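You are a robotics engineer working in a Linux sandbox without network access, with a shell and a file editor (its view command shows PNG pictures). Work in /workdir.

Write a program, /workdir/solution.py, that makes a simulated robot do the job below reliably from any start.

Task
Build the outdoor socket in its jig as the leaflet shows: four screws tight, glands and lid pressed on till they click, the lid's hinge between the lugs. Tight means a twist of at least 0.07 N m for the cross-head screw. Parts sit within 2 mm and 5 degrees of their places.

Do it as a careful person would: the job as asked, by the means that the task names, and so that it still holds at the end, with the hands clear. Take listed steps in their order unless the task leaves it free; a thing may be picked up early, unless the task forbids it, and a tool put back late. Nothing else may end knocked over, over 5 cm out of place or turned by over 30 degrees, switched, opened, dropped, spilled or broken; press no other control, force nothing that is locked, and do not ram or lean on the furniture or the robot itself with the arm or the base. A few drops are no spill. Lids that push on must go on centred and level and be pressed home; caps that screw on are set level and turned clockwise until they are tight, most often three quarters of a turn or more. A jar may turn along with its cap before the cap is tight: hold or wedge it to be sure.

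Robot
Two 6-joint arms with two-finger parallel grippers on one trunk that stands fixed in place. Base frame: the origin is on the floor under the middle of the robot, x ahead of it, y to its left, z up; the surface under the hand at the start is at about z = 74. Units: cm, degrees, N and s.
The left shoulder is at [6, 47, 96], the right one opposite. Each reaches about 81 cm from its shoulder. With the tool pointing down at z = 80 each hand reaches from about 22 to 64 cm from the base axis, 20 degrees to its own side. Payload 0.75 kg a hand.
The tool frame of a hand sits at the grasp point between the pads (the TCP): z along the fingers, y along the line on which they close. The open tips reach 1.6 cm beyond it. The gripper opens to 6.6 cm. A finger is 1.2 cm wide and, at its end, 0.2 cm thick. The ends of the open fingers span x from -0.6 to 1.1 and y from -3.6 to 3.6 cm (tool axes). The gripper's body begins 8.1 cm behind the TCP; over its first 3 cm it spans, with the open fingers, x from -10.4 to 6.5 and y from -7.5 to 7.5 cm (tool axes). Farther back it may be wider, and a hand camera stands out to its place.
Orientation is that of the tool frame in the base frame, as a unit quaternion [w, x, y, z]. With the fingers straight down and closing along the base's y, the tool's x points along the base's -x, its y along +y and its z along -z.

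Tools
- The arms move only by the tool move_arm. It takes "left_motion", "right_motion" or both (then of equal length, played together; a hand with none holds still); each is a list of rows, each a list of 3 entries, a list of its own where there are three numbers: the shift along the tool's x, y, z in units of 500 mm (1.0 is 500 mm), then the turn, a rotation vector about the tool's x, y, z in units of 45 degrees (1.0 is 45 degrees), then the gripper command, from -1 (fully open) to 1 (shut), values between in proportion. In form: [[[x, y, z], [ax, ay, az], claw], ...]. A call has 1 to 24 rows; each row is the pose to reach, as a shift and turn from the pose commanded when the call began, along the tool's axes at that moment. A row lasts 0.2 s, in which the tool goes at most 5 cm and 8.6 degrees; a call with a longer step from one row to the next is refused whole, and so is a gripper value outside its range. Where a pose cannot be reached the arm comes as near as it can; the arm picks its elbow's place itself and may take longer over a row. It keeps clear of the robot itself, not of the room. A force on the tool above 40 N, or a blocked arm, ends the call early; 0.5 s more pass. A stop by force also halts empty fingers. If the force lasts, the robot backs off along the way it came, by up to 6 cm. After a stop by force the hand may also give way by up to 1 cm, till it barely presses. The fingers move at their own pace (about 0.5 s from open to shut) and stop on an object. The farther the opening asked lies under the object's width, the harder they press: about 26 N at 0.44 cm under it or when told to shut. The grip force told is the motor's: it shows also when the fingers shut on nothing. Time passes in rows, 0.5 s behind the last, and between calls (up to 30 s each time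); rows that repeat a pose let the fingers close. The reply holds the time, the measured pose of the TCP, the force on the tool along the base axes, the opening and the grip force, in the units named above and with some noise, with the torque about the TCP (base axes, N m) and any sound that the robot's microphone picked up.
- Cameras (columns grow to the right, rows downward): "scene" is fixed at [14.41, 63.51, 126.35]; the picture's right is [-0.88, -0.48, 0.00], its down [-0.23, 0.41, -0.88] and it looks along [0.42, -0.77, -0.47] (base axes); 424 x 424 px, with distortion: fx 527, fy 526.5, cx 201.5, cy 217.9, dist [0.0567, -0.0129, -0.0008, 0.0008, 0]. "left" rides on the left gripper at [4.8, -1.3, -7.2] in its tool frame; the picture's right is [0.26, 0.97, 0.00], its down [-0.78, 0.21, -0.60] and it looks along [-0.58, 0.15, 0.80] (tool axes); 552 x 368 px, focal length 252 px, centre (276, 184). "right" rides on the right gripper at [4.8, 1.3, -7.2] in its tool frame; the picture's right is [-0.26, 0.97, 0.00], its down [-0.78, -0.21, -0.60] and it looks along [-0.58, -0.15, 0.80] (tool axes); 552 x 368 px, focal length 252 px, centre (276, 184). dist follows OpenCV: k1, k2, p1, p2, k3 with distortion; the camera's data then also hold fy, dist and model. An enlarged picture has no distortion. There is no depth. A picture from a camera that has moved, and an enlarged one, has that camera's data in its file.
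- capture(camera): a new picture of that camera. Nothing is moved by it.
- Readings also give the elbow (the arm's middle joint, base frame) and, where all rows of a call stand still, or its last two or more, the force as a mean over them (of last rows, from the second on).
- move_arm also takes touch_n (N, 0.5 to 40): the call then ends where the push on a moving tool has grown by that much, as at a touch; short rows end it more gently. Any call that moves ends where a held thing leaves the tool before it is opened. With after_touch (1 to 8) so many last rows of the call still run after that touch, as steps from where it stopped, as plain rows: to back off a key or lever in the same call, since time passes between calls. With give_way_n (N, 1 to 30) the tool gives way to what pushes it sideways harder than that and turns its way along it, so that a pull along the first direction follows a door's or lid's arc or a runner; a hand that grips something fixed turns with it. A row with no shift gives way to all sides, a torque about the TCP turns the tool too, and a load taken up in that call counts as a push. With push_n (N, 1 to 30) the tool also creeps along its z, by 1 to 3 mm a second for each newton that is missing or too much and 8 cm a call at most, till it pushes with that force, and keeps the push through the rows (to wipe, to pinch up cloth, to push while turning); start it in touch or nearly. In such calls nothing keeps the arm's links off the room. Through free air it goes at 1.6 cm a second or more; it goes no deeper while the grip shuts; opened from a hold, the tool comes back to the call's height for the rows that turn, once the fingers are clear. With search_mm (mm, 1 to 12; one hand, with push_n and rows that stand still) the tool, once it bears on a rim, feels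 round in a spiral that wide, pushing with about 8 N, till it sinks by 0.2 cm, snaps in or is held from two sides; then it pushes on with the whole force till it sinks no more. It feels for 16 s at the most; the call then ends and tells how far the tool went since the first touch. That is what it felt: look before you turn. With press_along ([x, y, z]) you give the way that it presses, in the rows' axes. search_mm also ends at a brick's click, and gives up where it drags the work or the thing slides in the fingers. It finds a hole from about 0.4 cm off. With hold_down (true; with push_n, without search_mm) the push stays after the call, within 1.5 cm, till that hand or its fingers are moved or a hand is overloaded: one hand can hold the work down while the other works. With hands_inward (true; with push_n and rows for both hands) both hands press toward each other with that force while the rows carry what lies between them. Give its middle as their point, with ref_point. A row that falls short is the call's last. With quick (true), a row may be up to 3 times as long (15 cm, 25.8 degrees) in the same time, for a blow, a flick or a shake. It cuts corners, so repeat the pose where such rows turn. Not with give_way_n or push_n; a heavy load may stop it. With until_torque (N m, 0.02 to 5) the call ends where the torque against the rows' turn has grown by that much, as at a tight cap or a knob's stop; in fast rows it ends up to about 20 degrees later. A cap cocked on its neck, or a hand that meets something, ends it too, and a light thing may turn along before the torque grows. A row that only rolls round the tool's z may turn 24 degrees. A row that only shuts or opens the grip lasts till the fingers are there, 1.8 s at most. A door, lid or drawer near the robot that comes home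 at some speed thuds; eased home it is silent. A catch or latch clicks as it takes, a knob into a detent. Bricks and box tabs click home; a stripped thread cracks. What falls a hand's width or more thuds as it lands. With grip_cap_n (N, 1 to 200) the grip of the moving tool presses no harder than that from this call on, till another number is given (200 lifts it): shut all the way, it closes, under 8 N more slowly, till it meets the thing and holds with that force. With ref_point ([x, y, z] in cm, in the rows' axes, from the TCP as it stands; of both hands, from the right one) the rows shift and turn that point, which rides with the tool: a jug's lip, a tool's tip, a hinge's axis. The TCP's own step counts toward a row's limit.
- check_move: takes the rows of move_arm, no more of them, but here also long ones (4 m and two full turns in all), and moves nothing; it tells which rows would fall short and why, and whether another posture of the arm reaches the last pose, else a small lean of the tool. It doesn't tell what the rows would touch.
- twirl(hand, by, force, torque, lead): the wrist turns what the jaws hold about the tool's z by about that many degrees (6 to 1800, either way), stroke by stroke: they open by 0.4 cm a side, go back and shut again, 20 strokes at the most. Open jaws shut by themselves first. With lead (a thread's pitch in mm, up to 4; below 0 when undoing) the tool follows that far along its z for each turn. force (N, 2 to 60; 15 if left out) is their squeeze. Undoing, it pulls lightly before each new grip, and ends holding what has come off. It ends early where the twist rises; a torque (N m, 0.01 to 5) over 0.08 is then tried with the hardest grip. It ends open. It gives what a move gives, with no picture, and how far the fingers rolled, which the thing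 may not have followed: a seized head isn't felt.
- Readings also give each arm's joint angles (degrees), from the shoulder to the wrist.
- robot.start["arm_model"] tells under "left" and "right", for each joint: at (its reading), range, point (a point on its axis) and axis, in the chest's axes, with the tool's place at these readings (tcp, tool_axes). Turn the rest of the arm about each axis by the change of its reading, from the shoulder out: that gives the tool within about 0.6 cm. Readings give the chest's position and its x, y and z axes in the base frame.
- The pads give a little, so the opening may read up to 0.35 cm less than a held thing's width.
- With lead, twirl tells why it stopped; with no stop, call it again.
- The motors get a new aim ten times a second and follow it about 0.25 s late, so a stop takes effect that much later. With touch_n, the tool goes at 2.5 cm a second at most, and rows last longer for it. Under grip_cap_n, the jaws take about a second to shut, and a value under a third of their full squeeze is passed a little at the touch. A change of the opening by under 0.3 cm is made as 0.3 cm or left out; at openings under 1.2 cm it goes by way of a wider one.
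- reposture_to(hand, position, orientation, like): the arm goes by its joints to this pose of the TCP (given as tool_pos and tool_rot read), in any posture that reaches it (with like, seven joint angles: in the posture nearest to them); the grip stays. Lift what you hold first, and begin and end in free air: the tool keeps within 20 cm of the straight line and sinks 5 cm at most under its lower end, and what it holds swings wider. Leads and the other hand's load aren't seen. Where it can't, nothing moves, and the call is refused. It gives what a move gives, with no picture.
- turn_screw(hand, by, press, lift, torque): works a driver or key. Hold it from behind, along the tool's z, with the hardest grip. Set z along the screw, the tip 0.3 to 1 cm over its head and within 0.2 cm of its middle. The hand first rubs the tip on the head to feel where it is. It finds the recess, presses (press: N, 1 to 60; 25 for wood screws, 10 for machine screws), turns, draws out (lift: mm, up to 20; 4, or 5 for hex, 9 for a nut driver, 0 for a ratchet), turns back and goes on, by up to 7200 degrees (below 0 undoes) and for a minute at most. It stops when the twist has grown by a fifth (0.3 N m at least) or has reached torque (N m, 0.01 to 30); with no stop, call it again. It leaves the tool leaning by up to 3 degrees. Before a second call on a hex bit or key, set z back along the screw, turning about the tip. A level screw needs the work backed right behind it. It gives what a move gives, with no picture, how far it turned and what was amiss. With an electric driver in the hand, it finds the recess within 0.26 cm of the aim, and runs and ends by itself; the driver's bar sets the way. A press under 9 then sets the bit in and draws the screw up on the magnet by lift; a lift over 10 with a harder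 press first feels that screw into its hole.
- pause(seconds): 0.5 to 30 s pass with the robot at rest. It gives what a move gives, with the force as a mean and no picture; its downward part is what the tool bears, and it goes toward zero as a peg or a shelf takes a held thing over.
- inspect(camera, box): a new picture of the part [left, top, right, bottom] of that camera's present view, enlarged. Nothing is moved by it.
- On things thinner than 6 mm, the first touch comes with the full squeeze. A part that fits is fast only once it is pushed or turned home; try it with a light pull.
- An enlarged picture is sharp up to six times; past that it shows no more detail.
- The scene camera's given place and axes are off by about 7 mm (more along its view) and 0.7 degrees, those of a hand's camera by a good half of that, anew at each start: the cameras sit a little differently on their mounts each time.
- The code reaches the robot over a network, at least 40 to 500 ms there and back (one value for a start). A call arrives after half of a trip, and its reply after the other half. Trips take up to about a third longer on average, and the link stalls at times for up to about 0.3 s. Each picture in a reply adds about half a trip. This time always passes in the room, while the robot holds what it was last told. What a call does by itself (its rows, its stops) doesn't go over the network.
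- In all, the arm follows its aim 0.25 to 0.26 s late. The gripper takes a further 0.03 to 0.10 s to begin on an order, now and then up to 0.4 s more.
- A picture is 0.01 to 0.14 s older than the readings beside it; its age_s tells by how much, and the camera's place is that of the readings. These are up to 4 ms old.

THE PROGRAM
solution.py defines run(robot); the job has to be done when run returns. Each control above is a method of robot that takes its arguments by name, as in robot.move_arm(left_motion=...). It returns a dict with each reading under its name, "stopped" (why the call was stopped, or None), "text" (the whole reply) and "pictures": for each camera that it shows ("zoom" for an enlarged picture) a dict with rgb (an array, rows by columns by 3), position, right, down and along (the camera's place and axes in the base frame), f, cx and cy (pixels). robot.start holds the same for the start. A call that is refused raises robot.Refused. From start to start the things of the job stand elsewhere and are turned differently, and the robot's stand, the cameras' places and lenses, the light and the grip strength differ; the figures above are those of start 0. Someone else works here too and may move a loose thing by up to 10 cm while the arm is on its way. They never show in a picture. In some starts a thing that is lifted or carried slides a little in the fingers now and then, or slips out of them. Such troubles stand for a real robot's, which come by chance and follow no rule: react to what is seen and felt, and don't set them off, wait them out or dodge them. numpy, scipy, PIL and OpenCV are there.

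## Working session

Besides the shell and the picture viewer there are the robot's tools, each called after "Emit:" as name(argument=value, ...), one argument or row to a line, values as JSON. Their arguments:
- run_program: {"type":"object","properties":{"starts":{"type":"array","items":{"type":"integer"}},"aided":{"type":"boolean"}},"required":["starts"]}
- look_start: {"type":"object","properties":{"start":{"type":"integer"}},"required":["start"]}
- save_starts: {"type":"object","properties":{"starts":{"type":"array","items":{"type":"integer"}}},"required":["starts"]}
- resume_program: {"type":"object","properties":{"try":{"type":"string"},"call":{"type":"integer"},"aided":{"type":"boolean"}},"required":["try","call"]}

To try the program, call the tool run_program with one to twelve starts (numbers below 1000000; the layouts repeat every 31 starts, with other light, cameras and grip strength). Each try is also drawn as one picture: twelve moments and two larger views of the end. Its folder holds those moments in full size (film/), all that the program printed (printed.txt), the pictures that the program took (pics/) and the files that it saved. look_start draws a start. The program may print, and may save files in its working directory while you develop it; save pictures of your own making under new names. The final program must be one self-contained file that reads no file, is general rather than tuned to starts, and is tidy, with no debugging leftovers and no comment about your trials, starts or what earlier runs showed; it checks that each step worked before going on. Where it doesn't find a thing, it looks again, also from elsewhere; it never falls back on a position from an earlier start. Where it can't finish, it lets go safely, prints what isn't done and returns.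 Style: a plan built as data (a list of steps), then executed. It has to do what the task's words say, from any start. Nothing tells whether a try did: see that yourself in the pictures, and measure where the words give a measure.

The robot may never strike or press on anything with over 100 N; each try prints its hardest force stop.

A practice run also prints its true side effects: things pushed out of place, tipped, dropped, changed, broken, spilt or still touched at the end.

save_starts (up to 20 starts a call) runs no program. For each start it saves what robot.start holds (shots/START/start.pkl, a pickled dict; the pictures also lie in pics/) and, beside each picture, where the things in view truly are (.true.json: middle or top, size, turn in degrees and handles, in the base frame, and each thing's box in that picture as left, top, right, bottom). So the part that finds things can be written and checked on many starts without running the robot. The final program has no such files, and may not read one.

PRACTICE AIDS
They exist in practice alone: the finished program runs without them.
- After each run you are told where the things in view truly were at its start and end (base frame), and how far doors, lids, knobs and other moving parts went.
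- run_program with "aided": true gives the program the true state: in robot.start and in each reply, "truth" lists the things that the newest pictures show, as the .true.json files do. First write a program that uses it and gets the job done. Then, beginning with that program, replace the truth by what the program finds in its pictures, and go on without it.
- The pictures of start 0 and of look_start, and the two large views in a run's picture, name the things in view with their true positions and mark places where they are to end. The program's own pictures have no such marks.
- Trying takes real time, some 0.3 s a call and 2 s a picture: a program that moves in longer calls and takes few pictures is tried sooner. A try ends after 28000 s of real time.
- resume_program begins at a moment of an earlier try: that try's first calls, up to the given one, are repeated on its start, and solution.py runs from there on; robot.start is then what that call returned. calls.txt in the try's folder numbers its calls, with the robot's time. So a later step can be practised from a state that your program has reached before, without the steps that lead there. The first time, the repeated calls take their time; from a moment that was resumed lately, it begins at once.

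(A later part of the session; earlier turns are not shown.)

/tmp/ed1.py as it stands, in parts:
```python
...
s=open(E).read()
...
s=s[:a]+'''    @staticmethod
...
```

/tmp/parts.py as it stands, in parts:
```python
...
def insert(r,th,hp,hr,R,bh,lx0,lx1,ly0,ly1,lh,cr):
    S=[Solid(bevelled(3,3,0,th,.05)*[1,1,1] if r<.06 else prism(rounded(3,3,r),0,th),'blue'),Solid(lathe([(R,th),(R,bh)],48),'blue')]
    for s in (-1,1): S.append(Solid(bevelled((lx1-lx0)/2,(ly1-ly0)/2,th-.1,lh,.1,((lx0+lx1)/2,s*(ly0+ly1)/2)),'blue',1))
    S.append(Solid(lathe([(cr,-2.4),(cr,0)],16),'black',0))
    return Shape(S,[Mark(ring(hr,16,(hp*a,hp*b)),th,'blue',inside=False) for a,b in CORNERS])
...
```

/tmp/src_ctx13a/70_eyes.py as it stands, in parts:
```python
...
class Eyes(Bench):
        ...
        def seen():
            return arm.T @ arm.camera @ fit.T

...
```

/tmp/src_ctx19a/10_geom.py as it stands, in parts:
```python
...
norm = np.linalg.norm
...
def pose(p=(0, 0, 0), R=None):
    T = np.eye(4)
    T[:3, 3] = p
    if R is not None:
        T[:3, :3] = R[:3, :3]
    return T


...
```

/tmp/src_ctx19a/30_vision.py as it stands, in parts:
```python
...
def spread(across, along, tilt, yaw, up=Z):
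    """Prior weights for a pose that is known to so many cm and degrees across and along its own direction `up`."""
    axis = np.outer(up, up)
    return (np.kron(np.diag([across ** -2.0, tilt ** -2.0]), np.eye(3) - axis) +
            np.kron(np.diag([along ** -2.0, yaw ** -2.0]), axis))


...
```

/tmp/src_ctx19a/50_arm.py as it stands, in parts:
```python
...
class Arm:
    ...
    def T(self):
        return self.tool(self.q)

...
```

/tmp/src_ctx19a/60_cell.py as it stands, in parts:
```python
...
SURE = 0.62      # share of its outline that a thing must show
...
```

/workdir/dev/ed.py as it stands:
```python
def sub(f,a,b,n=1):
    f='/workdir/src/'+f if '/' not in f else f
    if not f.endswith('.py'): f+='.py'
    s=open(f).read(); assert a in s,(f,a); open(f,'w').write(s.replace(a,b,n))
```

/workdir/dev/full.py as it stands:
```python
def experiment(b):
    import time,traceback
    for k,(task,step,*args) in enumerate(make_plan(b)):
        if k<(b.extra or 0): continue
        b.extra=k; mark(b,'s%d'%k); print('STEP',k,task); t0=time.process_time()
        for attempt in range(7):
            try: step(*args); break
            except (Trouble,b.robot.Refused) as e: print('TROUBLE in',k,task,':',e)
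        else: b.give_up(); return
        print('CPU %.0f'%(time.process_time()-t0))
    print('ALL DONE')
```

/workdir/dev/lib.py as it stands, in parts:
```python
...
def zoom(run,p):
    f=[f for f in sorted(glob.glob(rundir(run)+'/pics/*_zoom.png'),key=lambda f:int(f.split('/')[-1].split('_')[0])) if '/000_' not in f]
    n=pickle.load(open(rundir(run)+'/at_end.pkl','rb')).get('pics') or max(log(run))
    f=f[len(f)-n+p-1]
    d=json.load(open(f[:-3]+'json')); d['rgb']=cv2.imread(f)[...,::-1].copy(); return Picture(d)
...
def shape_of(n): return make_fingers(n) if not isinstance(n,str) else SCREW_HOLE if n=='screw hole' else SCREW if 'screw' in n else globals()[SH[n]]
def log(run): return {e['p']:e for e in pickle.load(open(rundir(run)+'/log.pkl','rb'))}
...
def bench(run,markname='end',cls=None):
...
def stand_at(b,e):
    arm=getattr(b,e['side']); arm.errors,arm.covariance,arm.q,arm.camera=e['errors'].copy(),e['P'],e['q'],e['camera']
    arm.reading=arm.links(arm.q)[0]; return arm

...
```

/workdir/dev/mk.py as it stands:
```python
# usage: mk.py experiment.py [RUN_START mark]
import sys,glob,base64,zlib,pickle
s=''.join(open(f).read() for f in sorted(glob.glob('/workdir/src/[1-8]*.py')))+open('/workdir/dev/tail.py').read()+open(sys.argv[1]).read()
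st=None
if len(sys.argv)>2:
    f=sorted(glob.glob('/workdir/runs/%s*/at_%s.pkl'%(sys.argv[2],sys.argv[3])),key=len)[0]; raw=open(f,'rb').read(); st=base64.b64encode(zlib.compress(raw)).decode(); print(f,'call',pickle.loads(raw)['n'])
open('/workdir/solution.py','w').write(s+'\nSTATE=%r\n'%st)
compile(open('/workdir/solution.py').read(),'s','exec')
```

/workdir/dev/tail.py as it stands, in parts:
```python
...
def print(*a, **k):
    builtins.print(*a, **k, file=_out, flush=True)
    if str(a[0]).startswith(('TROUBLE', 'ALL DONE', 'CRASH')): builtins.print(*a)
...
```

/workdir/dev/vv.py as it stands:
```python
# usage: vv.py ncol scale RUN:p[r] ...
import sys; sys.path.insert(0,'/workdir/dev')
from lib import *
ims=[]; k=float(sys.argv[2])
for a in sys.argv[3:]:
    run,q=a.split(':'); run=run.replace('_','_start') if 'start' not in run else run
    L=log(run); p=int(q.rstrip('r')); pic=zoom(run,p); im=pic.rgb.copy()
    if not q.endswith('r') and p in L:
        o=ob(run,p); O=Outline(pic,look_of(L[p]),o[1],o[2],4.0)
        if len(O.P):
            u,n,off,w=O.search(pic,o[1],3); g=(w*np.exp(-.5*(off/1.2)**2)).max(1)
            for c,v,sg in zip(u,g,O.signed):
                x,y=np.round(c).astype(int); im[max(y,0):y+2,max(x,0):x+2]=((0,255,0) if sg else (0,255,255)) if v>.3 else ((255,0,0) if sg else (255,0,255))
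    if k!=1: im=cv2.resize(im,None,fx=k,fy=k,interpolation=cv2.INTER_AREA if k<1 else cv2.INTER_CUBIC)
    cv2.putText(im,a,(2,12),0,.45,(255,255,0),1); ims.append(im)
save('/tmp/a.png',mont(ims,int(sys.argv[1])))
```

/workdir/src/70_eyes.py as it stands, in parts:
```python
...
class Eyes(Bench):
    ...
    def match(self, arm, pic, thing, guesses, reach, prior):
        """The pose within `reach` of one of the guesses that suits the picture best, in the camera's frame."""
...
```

```bash
cd /workdir && export OMP_NUM_THREADS=1 OPENBLAS_NUM_THREADS=1 && awk "/^STEP 10 /,/^STEP 11 /" runs/072_start194/dev.txt | grep -v "chi \|settle\|jaws\|line up\|MARK\|doubt\|feel\|wriggle" | cut -c1-170 | tail -n +66 | awk '!/reach 1.3/ || $8>0.55' | head -40; python3 dev/vv.py 3 0.8 072_194:180 072_194:182 072_194:184 072_194:180r 072_194:182r 072_194:184r
```

```text
  [692 p199] r sees screw 2 0.07 n83 reach 1.3 d [ 0.4   0.56 -0.17] [  2.5 -10.6  -3.6]
  [693 p200] r sees screw 2 0.28 n106 reach 1.3 d [-0.03  0.49  0.33] [-0.   0.  -2.9]
  [693 p200] r sees screw 2 0.09 n81 reach 1.3 d [-0.06  1.    0.25] [ 0.2 -0.2 -0.1]
  [693 p200] r sees screw 2 0.28 n115 reach 1.3 d [0.62 0.18 2.47] [-1.5 -1.   1.6]
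  [693 p200] r sees screw 2 0.08 n118 reach 1.3 d [0.77 0.96 1.13] [ 0.2  5.4 -0.2]
  [697 p201] r sees jig 0.64 n1844 reach 0.3 d [ 0.09  0.01 -0.  ] [-0.1 -0.7 -0.2]
  [699 p203] r sees screw 2 0.86 n43 reach 1.3 d [-0.92 -0.53 -0.41] [-0.7  0.5  3.9]
  [699 p203] r sees screw 2 0.29 n112 reach 1.3 d [-0.51 -0.25 -0.23] [2.2 0.6 1.4]
  [699 p203] r sees screw 2 0.00 n0 reach 1.3 d [-0.82  0.42 -1.45] [-2.  -2.2 -6.4]
  [699 p203] r sees screw 2 0.50 n120 reach 1.3 d [-0.73 -0.77  1.12] [5.  1.7 1.1]
  [700 p204] r sees screw 2 0.63 n97 reach 1.3 d [ 0.42 -0.08  0.31] [ 4.3  0.7 -1.8]
  [700 p204] r sees screw 2 0.65 n105 reach 1.3 d [0.36 0.14 0.37] [-8.8  1.4  0.1]
  [701 p205] r sees screw 2 0.00 n0 reach 1.3 d [0. 0. 0.] [-0.  0. -0.]
  [701 p205] r sees screw 2 0.00 n0 reach 1.3 d [0. 0. 0.] [ 0.  0. -0.]
  [701 p205] r sees screw 2 0.00 n0 reach 1.3 d [0. 0. 0.] [ 0.  0. -0.]
  [701 p205] r sees screw 2 0.00 n0 reach 1.3 d [0. 0. 0.] [ 0.  0. -0.]
  [702 p206] r sees screw 2 0.00 n0 reach 1.3 d [-1.37  0.37 -0.27] [0.  0.  0.3]
  [702 p206] r sees screw 2 0.05 n39 reach 1.3 d [-1.06  0.02 -0.37] [-0.  -0.1 -1.5]
  [703 p207] r sees screw 2 0.12 n16 reach 1.3 d [ 0.7  -0.13  0.35] [ 0.   0.  -0.3]
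  [703 p207] r sees screw 2 0.03 n19 reach 1.3 d [0.76 0.65 0.48] [-0.  -0.  -0.2]
  [704 p208] r sees screw 2 0.76 n73 reach 1.3 d [-0.95  0.91  0.39] [-2.4  1.1  5.2]
  [704 p208] r sees screw 2 0.26 n132 reach 1.3 d [-0.58  1.24  0.43] [ 0.6 -1.  -3.8]
  [704 p208] r sees screw 2 0.78 n71 reach 1.3 d [-0.82  1.    0.27] [-0.9 -8.6  2.9]
  [704 p208] r sees screw 2 0.44 n148 reach 1.3 d [-0.77  1.04  1.36] [-4.2 -5.4  2. ]
  [707 p209] r sees jig 0.76 n1395 reach 0.3 d [ 0.05 -0.08 -0.06] [-0.2 -0.3 -0.1]
  [709 p211] r sees screw 2 0.41 n117 reach 1.3 d [0.81 0.68 0.48] [-0.6  1.   2.3]
  [709 p211] r sees screw 2 0.29 n104 reach 1.3 d [0.2  0.38 0.13] [-0.2 -1.   0.5]
  [709 p211] r sees screw 2 0.57 n110 reach 1.3 d [ 0.65  1.12 -0.82] [-4.   1.1 -7.6]
  [709 p211] r sees screw 2 0.48 n163 reach 1.3 d [-1.19 -0.23  2.92] [ -6.1 -11.8  -0.8]
  [710 p212] r sees screw 2 0.66 n101 reach 1.3 d [ 0.35 -0.12  0.43] [ 0.8  1.1 -2.7]
  [710 p212] r sees screw 2 0.86 n24 reach 1.3 d [ 0.55 -0.1  -0.31] [-1.3 -0.1  0.1]
  [711 p213] r sees screw 2 0.30 n95 reach 1.3 d [-0.77  0.23 -0.29] [-0.1  0.2  0.4]
  [711 p213] r sees screw 2 0.08 n104 reach 1.3 d [-0.9  -0.01 -0.43] [-0.   0.1  3.7]
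  [711 p213] r sees screw 2 0.65 n105 reach 1.3 d [-0.78  0.15 -0.81] [ 3.4  1.7 -0.7]
  [711 p213] r sees screw 2 0.50 n152 reach 1.3 d [-2.65 -0.94  2.8 ] [ 6.2 11.   1.4]
  [712 p214] r sees screw 2 0.27 n135 reach 1.3 d [-0.07  0.6   0.34] [-0.  -0.3  3.3]
  [712 p214] r sees screw 2 0.00 n0 reach 1.3 d [ 0.57 -1.2   0.06] [-2.5 -1.3 -1.7]
  [712 p214] r sees screw 2 0.29 n154 reach 1.3 d [-0.99  0.07  1.9 ] [ 0.2  1.5 -0.7]
  [712 p214] r sees screw 2 0.00 n0 reach 1.3 d [ 0.34 -1.11 -0.06] [-2.4 -0.6 -1.5]
  [713 p215] r sees screw 2 0.36 n52 reach 1.3 d [-0.54 -0.83 -0.36] [ 0.2  0.2 -4.9]
```

View /tmp/a.png

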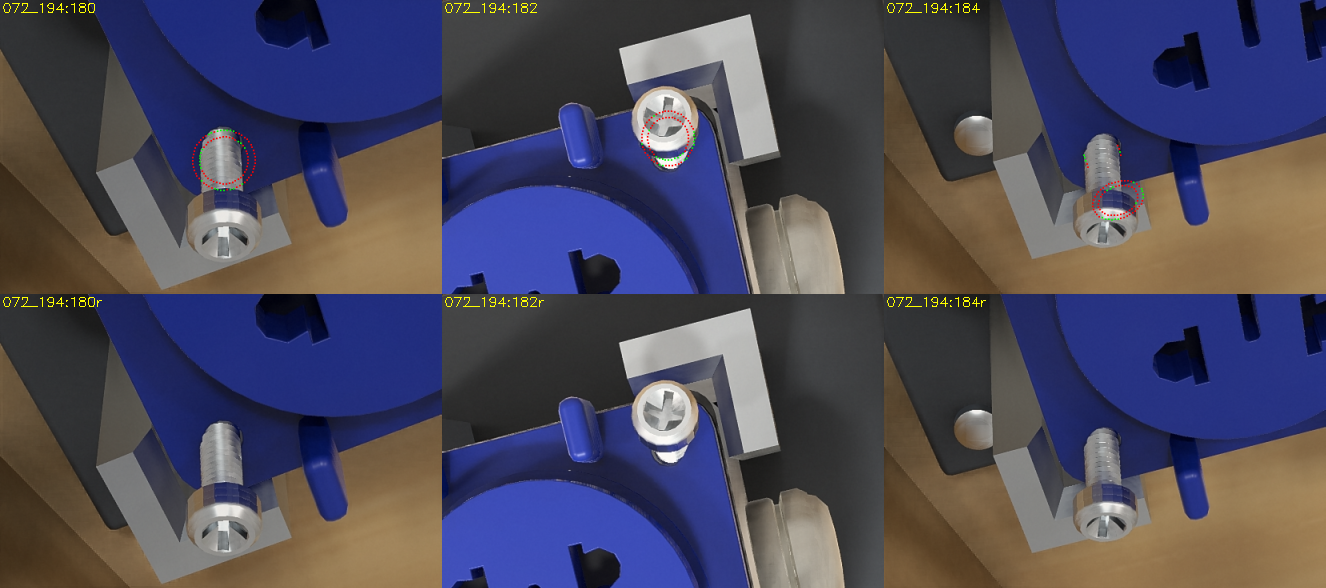

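```bash
cd /workdir && awk "/^STEP 10 /,/^STEP 11 /" runs/072_start194/dev.txt | grep -v "chi \|settle\|jaws\|line up\|MARK\|doubt" | cut -c1-170 | tail -n 48
```

```text
  [711 p213] r sees screw 2 0.65 n105 reach 1.3 d [-0.78  0.15 -0.81] [ 3.4  1.7 -0.7]
  [711 p213] r sees screw 2 0.50 n152 reach 1.3 d [-2.65 -0.94  2.8 ] [ 6.2 11.   1.4]
  [712 p214] r sees screw 2 0.27 n135 reach 1.3 d [-0.07  0.6   0.34] [-0.  -0.3  3.3]
  [712 p214] r sees screw 2 0.00 n0 reach 1.3 d [ 0.57 -1.2   0.06] [-2.5 -1.3 -1.7]
  [712 p214] r sees screw 2 0.29 n154 reach 1.3 d [-0.99  0.07  1.9 ] [ 0.2  1.5 -0.7]
  [712 p214] r sees screw 2 0.00 n0 reach 1.3 d [ 0.34 -1.11 -0.06] [-2.4 -0.6 -1.5]
  [713 p215] r sees screw 2 0.36 n52 reach 1.3 d [-0.54 -0.83 -0.36] [ 0.2  0.2 -4.9]
  [713 p215] r sees screw 2 0.65 n104 reach 1.3 d [ 0.15 -1.49  0.38] [0.9 1.3 4.3]
  [713 p215] r sees screw 2 0.48 n119 reach 1.3 d [0.32 0.9  0.16] [-2.4 -0.9  1. ]
  [713 p215] r sees screw 2 0.63 n134 reach 1.3 d [-1.71 -1.06  1.77] [-2.8 -4.7  5.2]
  [714 p216] r sees screw 2 0.00 n0 reach 1.3 d [-0.34 -0.82 -0.45] [0.  0.1 4.2]
  [714 p216] r sees screw 2 0.00 n0 reach 1.3 d [ 0.2  -0.99 -0.09] [-1.9 -0.2 -1.4]
  [714 p216] r sees screw 2 0.00 n0 reach 1.3 d [-0.27 -0.91 -0.4 ] [-1.9  1.  -1.1]
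  [714 p216] r sees screw 2 0.00 n0 reach 1.3 d [ 0.14 -0.8  -0.24] [-1.4  2.1  0.3]
[714] plan ('screw 2', (False,), 'right', 36, array([ 0. ,  0. , -0.3]), 'n', array([ 57.87, -11.89]), -37, array([ 0.58, -0.08, -0.81]), True)
  [718 p217] r sees screw 2 0.67 n108 reach 1.2 d [ 0.18  0.01 -0.06] [3.  1.5 0.1]
  [720 p218] r sees screw 2 0.48 n169 reach 0.3 d [ 0.06  0.09 -0.05] [0.2 4.1 0.1]
  [725 p219] r sees screw 2 0.73 n117 reach 0.3 d [-0.01 -0.03 -0.17] [ 6.6  3.1 -0.3]
[725] pick (True, 0.81, array([-0.07, -0.07, -0.2 ,  6.21,  3.63, -0.56]))
  [728 p220] r sees jig 0.84 n418 reach 0.3 d [ 0.07  0.01 -0.07] [ 0.5 -0.3 -0.1]
  [729 p221] r sees screw hole 0.43 n40 reach 0.3 d [ 0.    0.01 -0.02] [-0. -0.  0.]
  [730 p222] r sees screw 2 0.59 n222 reach 0.2 d [-0.15  0.04  0.11] [ 0.4  0.2 -0. ]
  [730 p222] r sees screw 2 0.64 n225 reach 0.8 d [-0.34  0.1   0.2 ] [ 0.1 -1.   2.8]
  [731 p223] r sees screw hole 0.46 n40 reach 0.2 d [ 0.01  0.01 -0.01] [-0.  0.  0.]
  [738 p224] r sees screw 2 0.81 n220 reach 0.2 d [ 0.01 -0.03  0.11] [ 0.3  4.6 -0.1]
  [739 p225] r sees screw hole 0.00 n0 reach 0.2 d [-0.02  0.2  -0.12] [0.8 0.5 0.8]
  [746 p226] r sees screw 2 0.76 n159 reach 0.2 d [-0.01  0.01  0.02] [-0.5  1.4 -0.1]
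  [747 p227] r sees screw hole 0.00 n0 reach 0.2 d [-0.03  0.04 -0.08] [0.2 0.4 0.1]
  [751 p228] r sees screw 2 0.78 n170 reach 0.2 d [ 0.08 -0.02 -0.04] [-0.4  0.3 -0.1]
  [752 p229] r sees screw hole 0.00 n0 reach 0.2 d [-0.03  0.05 -0.08] [0.3 0.5 0.2]
   feel left 1.18 short 1.07 [ 0.03 -0.06  1.07] [-0.1 -0.3  1. ]
   feel left 0.93 short 0.95 [ 0.1  -0.07  0.95] [-0.9 -1.4  0.8]
   feel left 0.68 short 0.77 [ 0.1  -0.07  0.77] [-0.1 -0.7  0.1]
   feel left 0.43 short 0.48 [ 0.1  -0.14  0.48] [-2.  -2.1  0.9]
   feel left 0.18 short 0.48 [ 0.16 -0.12  0.48] [-2.4 -2.6  2.3]
   wriggle [0. 0. 0.] [0. 0. 0.] [ 0.14 -0.02  0.46] [-2.9 -3.7  3. ]
   wriggle [0. 0. 0.] [-0.14  0.02  0.  ] [0.17 0.07 0.44] [2.  1.3 6. ]
   wriggle [0.14 0.   0.  ] [-0.16 -0.02  0.  ] [0.25 0.07 0.41] [0.1 0.6 6.3]
   wriggle [0.14 0.   0.  ] [-0.26 -0.09  0.  ] [ 0.1  -0.02  0.43] [4.3 4.4 0.9]
   wriggle [-0.12  0.08  0.  ] [-0.13 -0.05  0.  ] [ 0.1  -0.01  0.43] [-0.3 -1.7  1.6]
   wriggle [-0.12  0.08  0.  ] [-0.35  0.05  0.  ] [-0.07 -0.02  0.42] [3.6 1.4 2.9]
   wriggle [ 0.04 -0.14  0.  ] [-0.2   0.08  0.  ] [-0.12 -0.02  0.3 ] [-2.5 -2.4  0.7]
   wriggle [ 0.04 -0.14  0.  ] [-0.03 -0.04  0.  ] [-0.03  0.02  0.23] [-3.6 -2.6  1. ]
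  [769 p230] r sees jig 0.87 n245 reach 0.3 d [ 0.04 -0.07 -0.06] [-0.4 -0.4 -0.3]
  [770 p231] r sees screw 2 0.63 n111 reach 0.2 d [ 0.06 -0.04 -0.03] [ 1.6  2.4 -0.3]
  misfit screw 2 [ 0.02 -0.02  0.02 -0.22  2.86 -0.27]
CPU 33
STEP 11 stand screw 3 in its hole
```

```bash
cd /workdir && export OMP_NUM_THREADS=1 OPENBLAS_NUM_THREADS=1 && python3 - <<'E'
import sys; sys.path.insert(0,'dev')
from ed import sub
sub('85_job','''        fit = self.match(arm, pic, part, [part.T], reach, prior)
        if fit.score < min(part.sure, 0.55) or fit.count < 60:
            return None
''','''        fit, enough = self.match(arm, pic, part, [part.T], reach, prior), min(part.sure, 0.55)
        if fit.score < enough and part in self.screws:         # it may have stuck higher up in its hole
            fit, enough = self.match(arm, pic, part, [pose(Z * 0.8) @ seat], 0.4, spread(0.3, 0.15, 6, 6)), SURE
        if fit.score < enough or fit.count < 60:
            return None
''')
E
sed -n 1,60p dev/lib.py
```

```text
import glob,sys
sys.path.insert(0,'/workdir/dev')
from u import save,mont,load,truth
import pickle,json,time
import os
for _f in sorted(glob.glob('/workdir/src/*.py')):
    if os.path.basename(_f)<os.environ.get('UPTO','89'): exec(compile(open(_f).read(),_f,'exec'))
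np.set_printoptions(suppress=True,linewidth=200,precision=3)
def picfile(run,i):
    f=glob.glob(f'/workdir/runs/{run:03d}_*/pics/{i:03d}_*.png')[0]
    d=json.load(open(f[:-3]+'json')); d['rgb']=cv2.imread(f)[...,::-1].copy(); return Picture(d)
def draw(pic,items,k=2,crop=True,gain=1.0):
    im=cv2.resize(np.clip(pic.rgb*float(gain),0,255).astype(np.uint8),None,fx=k,fy=k,interpolation=cv2.INTER_CUBIC); us=[]
    for i,(sh,T) in enumerate(items):
        o=Outline(pic,sh,T,[x for j,x in enumerate(items) if j!=i],3.0)
        if not len(o.P): continue
        u,n,off,w=o.search(pic,T,3); g=(w*np.exp(-.5*(off/1.)**2)).max(1)
        if i==0: us=u
        for p,q,sg in zip(u,g,o.signed):
            c=((0,255,0) if sg else (0,255,255)) if q>.3 else ((255,0,0) if sg else (255,0,255))
            x,y=np.round((p+.5)*k-.5).astype(int); im[max(y,0):y+2,max(x,0):x+2]=c
    if crop and len(us):
        a=np.maximum((us.min(0)-15)*k,0).astype(int); b=((us.max(0)+15)*k).astype(int); im=im[a[1]:b[1],a[0]:b[0]]
    return im
def tune(make,par,free,obs,iters=6,widths=(3,1.5,1),step=0.01,verbose=True,prior=None):
    "obs: list of [pic,T,others]; refines poses and the shape's parameters together"
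    for it in range(iters):
        wd=widths[min(it*len(widths)//iters,len(widths)-1)]
        sh=make(**par); H=np.eye(len(free))/0.3**2; b=np.zeros(len(free))
        shp=[make(**{**par,k:par[k]+step}) for k in free]; sc=[]
        from scipy.spatial import cKDTree
        for ob in obs:
            pic=ob[0]; f=refine(pic,sh,ob[1],ob[2],widths=(wd,),prior=prior); ob[1]=T=f.T; sc.append(f.score)
            o=Outline(pic,sh,T,ob[2],2.0); u,n,off,w=o.search(pic,T,int(2.5*wd+2))
            near=w*np.exp(-.5*(off/wd)**2); tot=near.sum(1); r=(near*off).sum(1)/np.maximum(tot,1e-9); W=tot/(tot+.25)
            J=o.slopes(pic,T,np.zeros(3)); K=[]
            for s2 in shp:
                o2=Outline(pic,s2,T,ob[2],2.0); u2,n2=o2.project(pic,T)
                dd,ii=cKDTree(np.c_[u2,n2*6]).query(np.c_[u,n*6])
                K.append(np.where(dd<2.5,np.sum((u2[ii]-u)*unit(n+n2[ii]),1)/step,0))
            K=np.array(K).T; A=(J.T*W)@J+(np.eye(6)*1e-3 if prior is None else prior); B=(J.T*W)@K; Ai=inv(A)
            H+=(K.T*W)@K-B.T@Ai@B; b+=(K.T*W)@r-B.T@Ai@((J.T*W)@r)
        d=np.linalg.solve(H,b)
        for k,x in zip(free,d): par[k]+=float(np.clip(x,-.15,.15))
    if verbose: print({k:round(v,3) for k,v in par.items()},'\n sd',np.sqrt(np.diag(inv(H))),'\n scores',np.round(sc,2))
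    return par
def rectify(pic,T,o,a,b,ra,rb,ppc=40,gain=1.,grid=1.):
    "plane o+a*s+b*t in the frame T (camera frame); s to the right, t upward"
    s=np.arange(ra[0],ra[1],1/ppc); t=np.arange(rb[1],rb[0],-1/ppc); S,Tt=np.meshgrid(s,t)
    u=pic.pixels(apply(T,np.array(o)+S[...,None]*np.array(a)+Tt[...,None]*np.array(b))).astype(np.float32)
    im=np.clip(cv2.remap(pic.rgb,u[...,0],u[...,1],cv2.INTER_CUBIC)*float(gain),0,255).astype(np.uint8)
    for x in np.arange(np.ceil(ra[0]/grid)*grid,ra[1],grid):
        i=int(round((x-ra[0])*ppc)); im[::4,min(i,im.shape[1]-1)]=(255,0,0) if abs(x)<1e-6 else (0,255,0); cv2.putText(im,f'{x:g}',(i+1,10),0,.35,(255,255,0))
    for y in np.arange(np.ceil(rb[0]/grid)*grid,rb[1],grid):
        j=int(round((rb[1]-y)*ppc)); im[min(j,im.shape[0]-1),::4]=(255,0,0) if abs(y)<1e-6 else (0,255,0); cv2.putText(im,f'{y:g}',(0,j-1),0,.35,(255,255,0))
    return im
def rundir(run): return sorted(glob.glob(f'/workdir/runs/{run}*'),key=len)[0]
def zoom(run,p):
    f=[f for f in sorted(glob.glob(rundir(run)+'/pics/*_zoom.png'),key=lambda f:int(f.split('/')[-1].split('_')[0])) if '/000_' not in f]
    n=pickle.load(open(rundir(run)+'/at_end.pkl','rb')).get('pics') or max(log(run))
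```

```bash
cd /workdir && cat dev/vv.py; cat src/30_vision.py
```

```text
# usage: vv.py ncol scale RUN:p[r] ...
import sys; sys.path.insert(0,'/workdir/dev')
from lib import *
ims=[]; k=float(sys.argv[2])
for a in sys.argv[3:]:
    run,q=a.split(':'); run=run.replace('_','_start') if 'start' not in run else run
    L=log(run); p=int(q.rstrip('r')); pic=zoom(run,p); im=pic.rgb.copy()
    if not q.endswith('r') and p in L:
        o=ob(run,p); O=Outline(pic,look_of(L[p]),o[1],o[2],4.0)
        if len(O.P):
            u,n,off,w=O.search(pic,o[1],3); g=(w*np.exp(-.5*(off/1.2)**2)).max(1)
            for c,v,sg in zip(u,g,O.signed):
                x,y=np.round(c).astype(int); im[max(y,0):y+2,max(x,0):x+2]=((0,255,0) if sg else (0,255,255)) if v>.3 else ((255,0,0) if sg else (255,0,255))
    if k!=1: im=cv2.resize(im,None,fx=k,fy=k,interpolation=cv2.INTER_AREA if k<1 else cv2.INTER_CUBIC)
    cv2.putText(im,a,(2,12),0,.45,(255,255,0),1); ims.append(im)
save('/tmp/a.png',mont(ims,int(sys.argv[1])))

# ---------------------------------------------------------------- vision

class Picture:
    """One picture, with the camera's pose as the robot reads it."""

    def __init__(self, data):
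        self.rgb = data['rgb']
        self.f, self.centre = float(data['f']), np.array([data['cx'], data['cy']], float) - 0.5
        axes = np.c_[data['right'], data['down'], data['along']]
        self.T = pose(data['position'], Rotation.from_matrix(axes).as_matrix())
        self.size = np.array(self.rgb.shape[1::-1])
        self.smooth = cv2.GaussianBlur(self.rgb.astype(np.float32), (0, 0), 0.8)

    def pixels(self, points):
        """Pixels of points that are given in the camera's frame."""
        return points[..., :2] / np.maximum(points[..., 2:], 0.1) * self.f + self.centre

    def rays(self, pixels):
        d = (np.asarray(pixels, float) - self.centre) / self.f
        return np.concatenate([d, np.ones_like(d[..., :1])], -1)

    def holds(self, pixels, margin=3):
        return np.all((pixels >= margin) & (pixels < self.size - 1 - margin), -1)

    def off_bench(self, pixels):
        """Which pixels show the room behind the bench, or its wood at so flat an angle that it glares."""
        d = unit(self.rays(pixels)) @ self.T[:3, :3].T
        far = self.T[0, 3] + d[:, 0] * (self.T[2, 3] - TABLE) / np.maximum(-d[:, 2], 0.01)
        return (d[:, 2] > -0.25) | (far > BACK)

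    def colours(self, pixels):
        pixels = pixels.astype(np.float32)
        return cv2.remap(self.smooth, pixels[..., 0], pixels[..., 1], cv2.INTER_LINEAR,
                         borderMode=cv2.BORDER_REPLICATE)


def cast(scene, rays):
    """Depth, material and number of the shape that each ray of the camera meets."""
    depth = np.full(len(rays), np.inf)
    material = np.full(len(rays), MATERIAL['wood'])
    owner = np.full(len(rays), -1)
    for i, (shape, T) in enumerate(scene):
        back = inv(T)
        d, m = shape.cast(back[:3, 3], rays @ back[:3, :3].T)
        near = d < depth
        depth[near], material[near], owner[near] = d[near], m[near], i
    return depth, material, owner


def along_edges(pic, T, a, b, spacing):
    """Evenly spaced points on the segments a-b, and the segment that each lies on."""
    length = norm(pic.pixels(apply(T, a)) - pic.pixels(apply(T, b)), axis=1)
    length = np.minimum(length, 1500) * (np.minimum(apply(T, a)[:, 2], apply(T, b)[:, 2]) > 1)
    ends = np.cumsum(length)
    s = np.arange(spacing / 2, ends[-1] if len(ends) else 0, spacing)
    i = np.searchsorted(ends, s)
    return b[i] + (a[i] - b[i]) * ((ends[i] - s) / length[i])[:, None], i


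class Outline:
    """The edges that a shape at pose T (camera frame) shows among other shapes."""

    def __init__(self, pic, shape, T, others=(), spacing=4.0):
        eye = inv(T)[:3, 3]
        rows = [np.zeros((0, 14))]
        for piece in shape.solids + shape.marks:
            a, b, out, extra = piece.edges(eye)
            if len(a):
                sunk = extra[:, None] * piece.up if isinstance(piece, Mark) else np.zeros_like(a)
                kind = np.full(len(a), 2) if isinstance(piece, Mark) else extra
                rows.append(np.c_[a, b, out, sunk, kind, np.full(len(a), piece.material)])
        rows = np.vstack(rows)
        top, i = along_edges(pic, T, rows[:, 0:3], rows[:, 3:6], spacing)
        seen = pic.holds(pic.pixels(apply(T, top)))
        top, rows = top[seen], rows[i[seen]]
        self.P, self.D = top - rows[:, 9:12], unit(rows[:, 3:6] - rows[:, 0:3])
        kind, material = rows[:, 12].astype(int), rows[:, 13].astype(int)
        u, n = self.project(pic, T)
        outward = pic.pixels(apply(T, self.P + 0.01 * rows[:, 6:9])) - u
        self.D[np.sum(outward * n, 1) < 0] *= -1
        n = self.project(pic, T)[1]
        C = apply(T, top)
        u, z, count = pic.pixels(C), C[:, 2], len(C)
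        scene = [(shape, T)] + list(others)
        depth, met, owner = cast(scene, pic.rays(np.vstack([u - 1.2 * n, u + 1.2 * n])))
        d_in, d_out, m_in, m_out = depth[:count], depth[count:], met[:count], met[count:]
        slack = 0.03 + 5 * z / pic.f
        grazed = (owner[:count] == 0) & (kind == 0) & (m_in == material)
        free = np.minimum(d_in + 3 * grazed, d_out) > z - slack
        own = (d_in < z + 6 * slack) & (owner[:count] == 0)
        m_in = np.where(kind == 2, material, m_in)
        differs = (m_in != m_out) | (kind == 2)
        mine = (m_in <= m_out) | (kind == 2)
        known = differs & ~(np.isinf(d_out) & pic.off_bench(u) & (kind != 2))
        self.look = np.where(mine[:, None], LOOK[m_in], -LOOK[m_out]) * known[:, None]
        keep = free & ((kind == 2) | own & (differs | (kind == 1) | (d_out > z + 0.25 + slack)))
        dark = (MATERIAL['black'], MATERIAL['slate'])
        keep &= ~(np.isin(m_in, dark) & np.isin(m_out, dark) & (kind != 2))
        keep &= ~((kind == 1) & (m_in != material))
        if others:
            wide = cast(others, pic.rays(np.vstack([u - 5 * n, u + 5 * n])))[0].reshape(2, -1)
            keep &= wide.min(0) > z - 0.6
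        self.P, self.D, self.look = self.P[keep], self.D[keep], self.look[keep]
        self.signed = self.look.any(1)

    def project(self, pic, T):
        """Pixels of the points, and the edges' outward normals there."""
        u = pic.pixels(apply(T, self.P))
        t = unit(pic.pixels(apply(T, self.P + 0.01 * self.D)) - u)
        return u, np.c_[t[:, 1], -t[:, 0]]

    def slopes(self, pic, T, pivot):
        """How far each point moves along its normal per cm and per degree about the pivot."""
        u, n = self.project(pic, T)
        C = apply(T, self.P)
        g = np.c_[n, -np.sum(n * C[:, :2], 1) / C[:, 2]] * (pic.f / C[:, 2:])
        g = g @ T[:3, :3]
        return np.c_[g, np.radians(np.cross(self.P - pivot, g))]

    def search(self, pic, T, reach):
        """Edges of the picture across each point: their offsets and how well they suit."""
        u, n = self.project(pic, T)
        s = np.arange(-reach - 3, reach + 4)
        t = np.c_[-n[:, 1], n[:, 0]]
        line = u[:, None] + s[:, None] * n[:, None]
        c = sum(pic.colours(line + k * t[:, None]) for k in (-1.5, 0, 1.5)) / 3
        step = np.log(c[:, :-4] + 10) - np.log(c[:, 4:] + 10)
        slope = c[:, 1:-3] - c[:, 3:-1]
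        plain = np.where(self.signed[:, None], 0.25, 0.6) * norm(step, axis=2) / 1.7
        suits = np.einsum('nsk,nk->ns', step, self.look)
        suits = np.where(self.signed[:, None], np.maximum(suits, plain * 0.6), plain)
        g = norm(slope, axis=2)
        left, mid, right = g[:, :-2], g[:, 1:-1], g[:, 2:]
        peak = (mid >= left) & (mid > right)
        offset = s[3:-3] + np.where(peak, 0.5 * (left - right) / np.minimum(left - 2 * mid + right, -1e-6), 0)
        suits = suits[:, 1:-1] ** 2
        return u, n, offset, peak * suits / (suits + 0.15 ** 2) * pic.holds(line[:, 3:-3], 1)


class Fit:
    """A pose in the camera's frame, with the share of the outline that the picture bears out.

    `evidence` counts the points that are borne out beyond chance; `merit` is that against the thing's size.
    """

    def __init__(self, T, score=0.0, count=0, info=None, evidence=-np.inf):
        self.T, self.score, self.count, self.evidence = T, score, count, evidence
        self.shown, self.merit = 1.0, -np.inf
        self.info = np.zeros((6, 6)) if info is None else info


def spread(across, along, tilt, yaw, up=Z):
    """Prior weights for a pose that is known to so many cm and degrees across and along its own direction `up`."""
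    axis = np.outer(up, up)
    return (np.kron(np.diag([across ** -2.0, tilt ** -2.0]), np.eye(3) - axis) +
            np.kron(np.diag([along ** -2.0, yaw ** -2.0]), axis))


def blur(covariance):
    """By how many cm a pose with that covariance is uncertain."""
    return math.sqrt(np.linalg.eigvalsh(covariance[:3, :3])[-1])


def refine(pic, shape, T, others=(), prior=None, mean=None, widths=(5, 2.5, 1.2, 0.8), spacing=4.0):
    """Moves a pose till the shape's outline lies on the picture's edges."""
    prior = spread(1, 1, 5, 8) if prior is None else prior
    mean = T if mean is None else mean
    fit = Fit(T)
    haze = np.hypot(0.4, 0.008 * pic.f / max(apply(T, shape.centre)[2], 3))
    for width in widths:
        outline = Outline(pic, shape, T, others, spacing)
        if len(outline.P) < 8:
            return Fit(T)
        trust = 60 / (60 + len(outline.P) * spacing / 4) / (haze + 0.3 * width) ** 2
        for _ in range(2):
            _, _, offset, weight = outline.search(pic, T, int(2.5 * width + 2))
            J = outline.slopes(pic, T, np.zeros(3))
            away, d = untwist(inv(mean) @ T), np.zeros(6)
            for _ in range(6):
                near = weight * np.exp(-0.5 * ((offset - (J @ d)[:, None]) / width) ** 2)
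                total = near.sum(1)
                w = trust * total / (total + 0.25)
                aim = np.sum(near * offset, 1) / np.maximum(total, 1e-9)
                info = (J.T * w) @ J
                d = np.linalg.solve(info + prior, (J.T * w) @ aim - prior @ away)
            T = T @ twist(d)
        share, borne = np.where(outline.signed, 1.0, 0.3), np.minimum(near.max(1) * 1.3, 1)
        fit = Fit(T, float(borne @ share / share.sum()), len(J), info, np.sum(borne - 0.35))
    return fit


def sweep(pic, shape, guesses, reach, others=(), grain=2.0, keep=1):
    """Slides each guessed pose across the picture, shrunk by `grain`, by up to `reach` pixels.

    Gives the best ones, each as it looks there and as it was turned in the guess.
    """
    small = cv2.resize(pic.smooth, None, fx=1 / grain, fy=1 / grain, interpolation=cv2.INTER_AREA)
    small = cv2.GaussianBlur(np.log(small + 10), (0, 0), 0.8)
    gx, gy = (cv2.Sobel(small, cv2.CV_32F, *d) / 3 for d in ((1, 0), (0, 1)))
    k = int(np.ceil(reach / grain))
    maps, found = {}, []

    def response(look, sector):
        if (look, sector) not in maps:
            a = sector * np.pi / 8
            g = -(gx * np.cos(a) + gy * np.sin(a)), gx * np.sin(a) - gy * np.cos(a)
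            across, along = (v @ np.float32(look) if any(look) else norm(v, axis=2) * 0.35 for v in g)
            v = np.maximum(across - 0.8 * np.abs(along), 0) ** 2
            maps[look, sector] = np.pad(v / (v + 0.12 ** 2), k + 1)
        return maps[look, sector]

    for T in guesses:
        outline = Outline(pic, shape, T, others, 3.0 * grain)
        if len(outline.P) < 8:
            continue
        u, n = outline.project(pic, T)
        u = np.clip((u + 0.5) / grain, 0, np.array(small.shape[1::-1]) - 1).astype(int) + 1
        sectors = np.round(np.arctan2(n[:, 1], n[:, 0]) * 8 / np.pi).astype(int) % 16
        share = np.where(outline.signed, 1.0, 0.3)
        total = np.zeros((2 * k + 1, 2 * k + 1), np.float32)
        for (i, j), look, sector, w in zip(u, outline.look.tolist(), sectors, share):
            total += w * response(tuple(look), sector)[j:j + 2 * k + 1, i:i + 2 * k + 1]
        centre = apply(T, shape.centre)
        for _ in range(math.ceil(keep / len(guesses))):
            j, i = np.unravel_index(total.argmax(), total.shape)
            ray = pic.rays(pic.pixels(centre) + np.array([i - k, j - k]) * grain)
            slid = pose(R=swing(centre, ray)) @ T
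            found.append((total[j, i] / (share.sum() + 5), slid, pose(slid[:3, 3], T)))
            total[max(j - 5, 0):j + 6, max(i - 5, 0):i + 6] = 0
    return [f[1:] for f in sorted(found, key=lambda f: -f[0])[:keep]]
```

```bash
cd /workdir && export OMP_NUM_THREADS=1 OPENBLAS_NUM_THREADS=1 && sed -n 60,120p dev/lib.py
```

```text
    n=pickle.load(open(rundir(run)+'/at_end.pkl','rb')).get('pics') or max(log(run))
    f=f[len(f)-n+p-1]
    d=json.load(open(f[:-3]+'json')); d['rgb']=cv2.imread(f)[...,::-1].copy(); return Picture(d)
SH={'jig':'JIG','stand':'STAND','electric driver':'DRIVER','box':'BOX','insert':'INSERT','lid':'LID','gasket':'GASKET','terminal strip':'STRIP','right gland':'GLAND','left gland':'GLAND','tool block':'BLOCK','hole in the tool block':'BORE','gasket rest':'REST'}
def shape_of(n): return make_fingers(n) if not isinstance(n,str) else SCREW_HOLE if n=='screw hole' else SCREW if 'screw' in n else globals()[SH[n]]
def log(run): return {e['p']:e for e in pickle.load(open(rundir(run)+'/log.pkl','rb'))}
def ob(run,p):
    e=log(run)[p]; return [zoom(run,p),e['T'],[(shape_of(n),T) for n,T in e['others']]]
class Rb: pass
def bench(run,markname='end',cls=None):
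    d=pickle.load(open(rundir(run)+'/at_%s.pkl'%markname,'rb')); r=Rb(); r.start=d['start']; r.n=0
    for v in r.start['pictures'].values(): v['rgb']=np.zeros((368,552,3),np.uint8)
    b=(cls or Job)(r)
    for a,s in zip(b.arms,d['arms']):
        a.__dict__.update(s); a.held=None if s['held'] is None else b.things[s['held']]
    for t,s in zip(b.things,d['things']):
        t.__dict__.update(s); t.hold([(b.things[i],T) for i,T in s['holds']])
    return b
def stand_at(b,e):
    arm=getattr(b,e['side']); arm.errors,arm.covariance,arm.q,arm.camera=e['errors'].copy(),e['P'],e['q'],e['camera']
    arm.reading=arm.links(arm.q)[0]; return arm

def look_of(e):
    sh=shape_of(e['name']); H=e.get('holds',[])
    return Shape(sh.solids+[s.moved(T) for n,T in H for s in shape_of(n).solids],sh.marks+[s.moved(T) for n,T in H for s in shape_of(n).marks])
def why(b,part,poses,seated,arms=None,show=25):
    rows=[]
    for arm in arms or b.arms:
      for T in poses:
        for g in part.grips:
            drop,lift,op=(g.drop,part.lift,g.loose) if seated else (0,3.,g.opening)
            q=arm.solve(T@pose(Z*drop)@g.T,np.array([0,0,0,0,60,0]),spare=2)
            if q is None: continue
            ab=arm.solve(T@pose(Z*lift)@g.T,q,spare=2)
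            B=b.balls(arm,q,op,False); gaps={t.name:round(float(b.room(B,[t],False)),2) for t in b.placed(part)}; gaps['table']=round(float(b.room(B,[],False)),2)
            k=min(gaps,key=gaps.get)
            if gaps[k]>=gaps['table']: k='table/back'
            rows.append((min(gaps.values()),arm.side[0],g.lean,'F' if g.flipped else 'n',(T@g.T)[:3,2].round(2),(T@g.T)[:3,1].round(2),k,q.round(0),None if ab is None else round(np.abs(ab-q).max())))
    for r in sorted(rows,key=lambda r:-r[0])[:show]: print(*r)
```

```bash
cd /workdir && export OMP_NUM_THREADS=1 OPENBLAS_NUM_THREADS=1 && cat > /tmp/t.py <<'E'
import sys; sys.path.insert(0,'/workdir/dev')
from lib import *
for d in sorted(glob.glob('/workdir/runs/072_*')):
    run=d.split('/')[-1]; L=log(run); b=bench(run,'s13'); out=[]
    for p,e in L.items():
        if e['name'].startswith('screw ') and e['name']!='screw hole' and abs(e['prior'][2,2]-2500)<1:
            arm=stand_at(b,e); pic=zoom(run,p); th=[s for s in b.screws if s.name==e['name']][0]
            b.around=lambda a,t,T: [(shape_of(n),T) for n,T in e['others']]
            seat=e['guesses'][0]
            f=b.match(arm,pic,th,[pose(Z*.8)@seat],0.4,spread(.3,.15,6,6)); W=arm.T@arm.camera@f.T
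            out.append('p%d %.2f/%.2f(%.2f)'%(p,e['score'],f.score,(W-seat)[2,3]))
    print(run,*out)
E
python3 /tmp/t.py
```

```text
072_start193 p148 0.57/0.29(0.82) p163 0.50/0.38(0.45) p175 0.64/0.58(0.24) p189 0.56/0.54(0.60)
072_start194 p164 0.60/0.31(0.91) p180 0.32/0.55(0.85) p182 0.39/0.65(1.17) p184 0.35/0.67(0.85) p231 0.63/0.27(0.79) p245 0.62/0.30(0.67) p263 0.64/0.29(0.81)
072_start195 p138 0.51/0.57(1.05) p152 0.52/0.59(1.24) p166 0.65/0.30(0.79) p178 0.66/0.63(0.94)
072_start196 p153 0.71/0.30(0.51) p184 0.63/0.33(0.88) p198 0.72/0.33(0.68) p214 0.75/0.68(0.46)
072_start197 p137 0.60/0.53(0.53) p149 0.58/0.49(0.58) p166 0.48/0.63(1.12) p178 0.64/0.63(0.95)
072_start198 p173 0.66/0.25(0.70) p188 0.51/0.42(0.58) p200 0.65/0.29(0.64) p214 0.64/0.62(0.79)
072_start199 p158 0.59/0.28(0.79) p170 0.58/0.47(0.47) p186 0.59/0.29(0.73) p203 0.48/0.52(0.90)
072_start200 p142 0.60/0.31(1.04) p154 0.56/0.27(0.99) p166 0.62/0.32(0.61) p180 0.66/0.45(0.51)
072_start211 p143 0.62/0.31(0.61) p158 0.65/0.33(0.91) p175 0.68/0.24(0.61) p204 0.67/0.55(0.51)
072_start213 p159 0.63/0.26(0.67) p175 0.68/0.43(0.98) p190 0.66/0.35(0.63) p206 0.59/0.64(1.05)
072_start220 p143 0.65/0.29(0.80) p156 0.59/0.45(0.49) p183 0.61/0.25(0.74) p197 0.62/0.61(0.84)
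072_start221 p148 0.62/0.27(0.62) p165 0.55/0.34(0.97) p181 0.62/0.29(0.73) p195 0.65/0.61(0.49)
```

```bash
cd /workdir && export OMP_NUM_THREADS=1 OPENBLAS_NUM_THREADS=1 && python3 - <<'E'
import sys; sys.path.insert(0,'dev')
from ed import sub
sub('70_eyes','''            raised = thing.fallen and not (thing.fixed or thing.tumbled) and norm(seen[:3, 3]) < 8 and now[2, 3] > thing.T[2, 3] + 0.3
            place = now[:3, 3] if raised else eye + (now[:3, 3] - eye) * (thing.T[2, 3] - eye[2]) / (now[2, 3] - eye[2])
''','''            open_height = (thing.fallen or thing.askew) and not (thing.fixed or thing.tumbled) and norm(seen[:3, 3]) < 8
            height = now[2, 3] if open_height and abs(now[2, 3] - thing.T[2, 3]) > 0.3 else thing.T[2, 3]
            place = eye + (now[:3, 3] - eye) * (height - eye[2]) / (now[2, 3] - eye[2])
''')
sub('85_job',"0.4, spread(0.3, 0.15, 6, 6)), SURE","0.4, spread(0.3, 0.1, 6, 6)), 0.55")
E
python3 dev/mk.py dev/full.py
```

```text
(no output)
```

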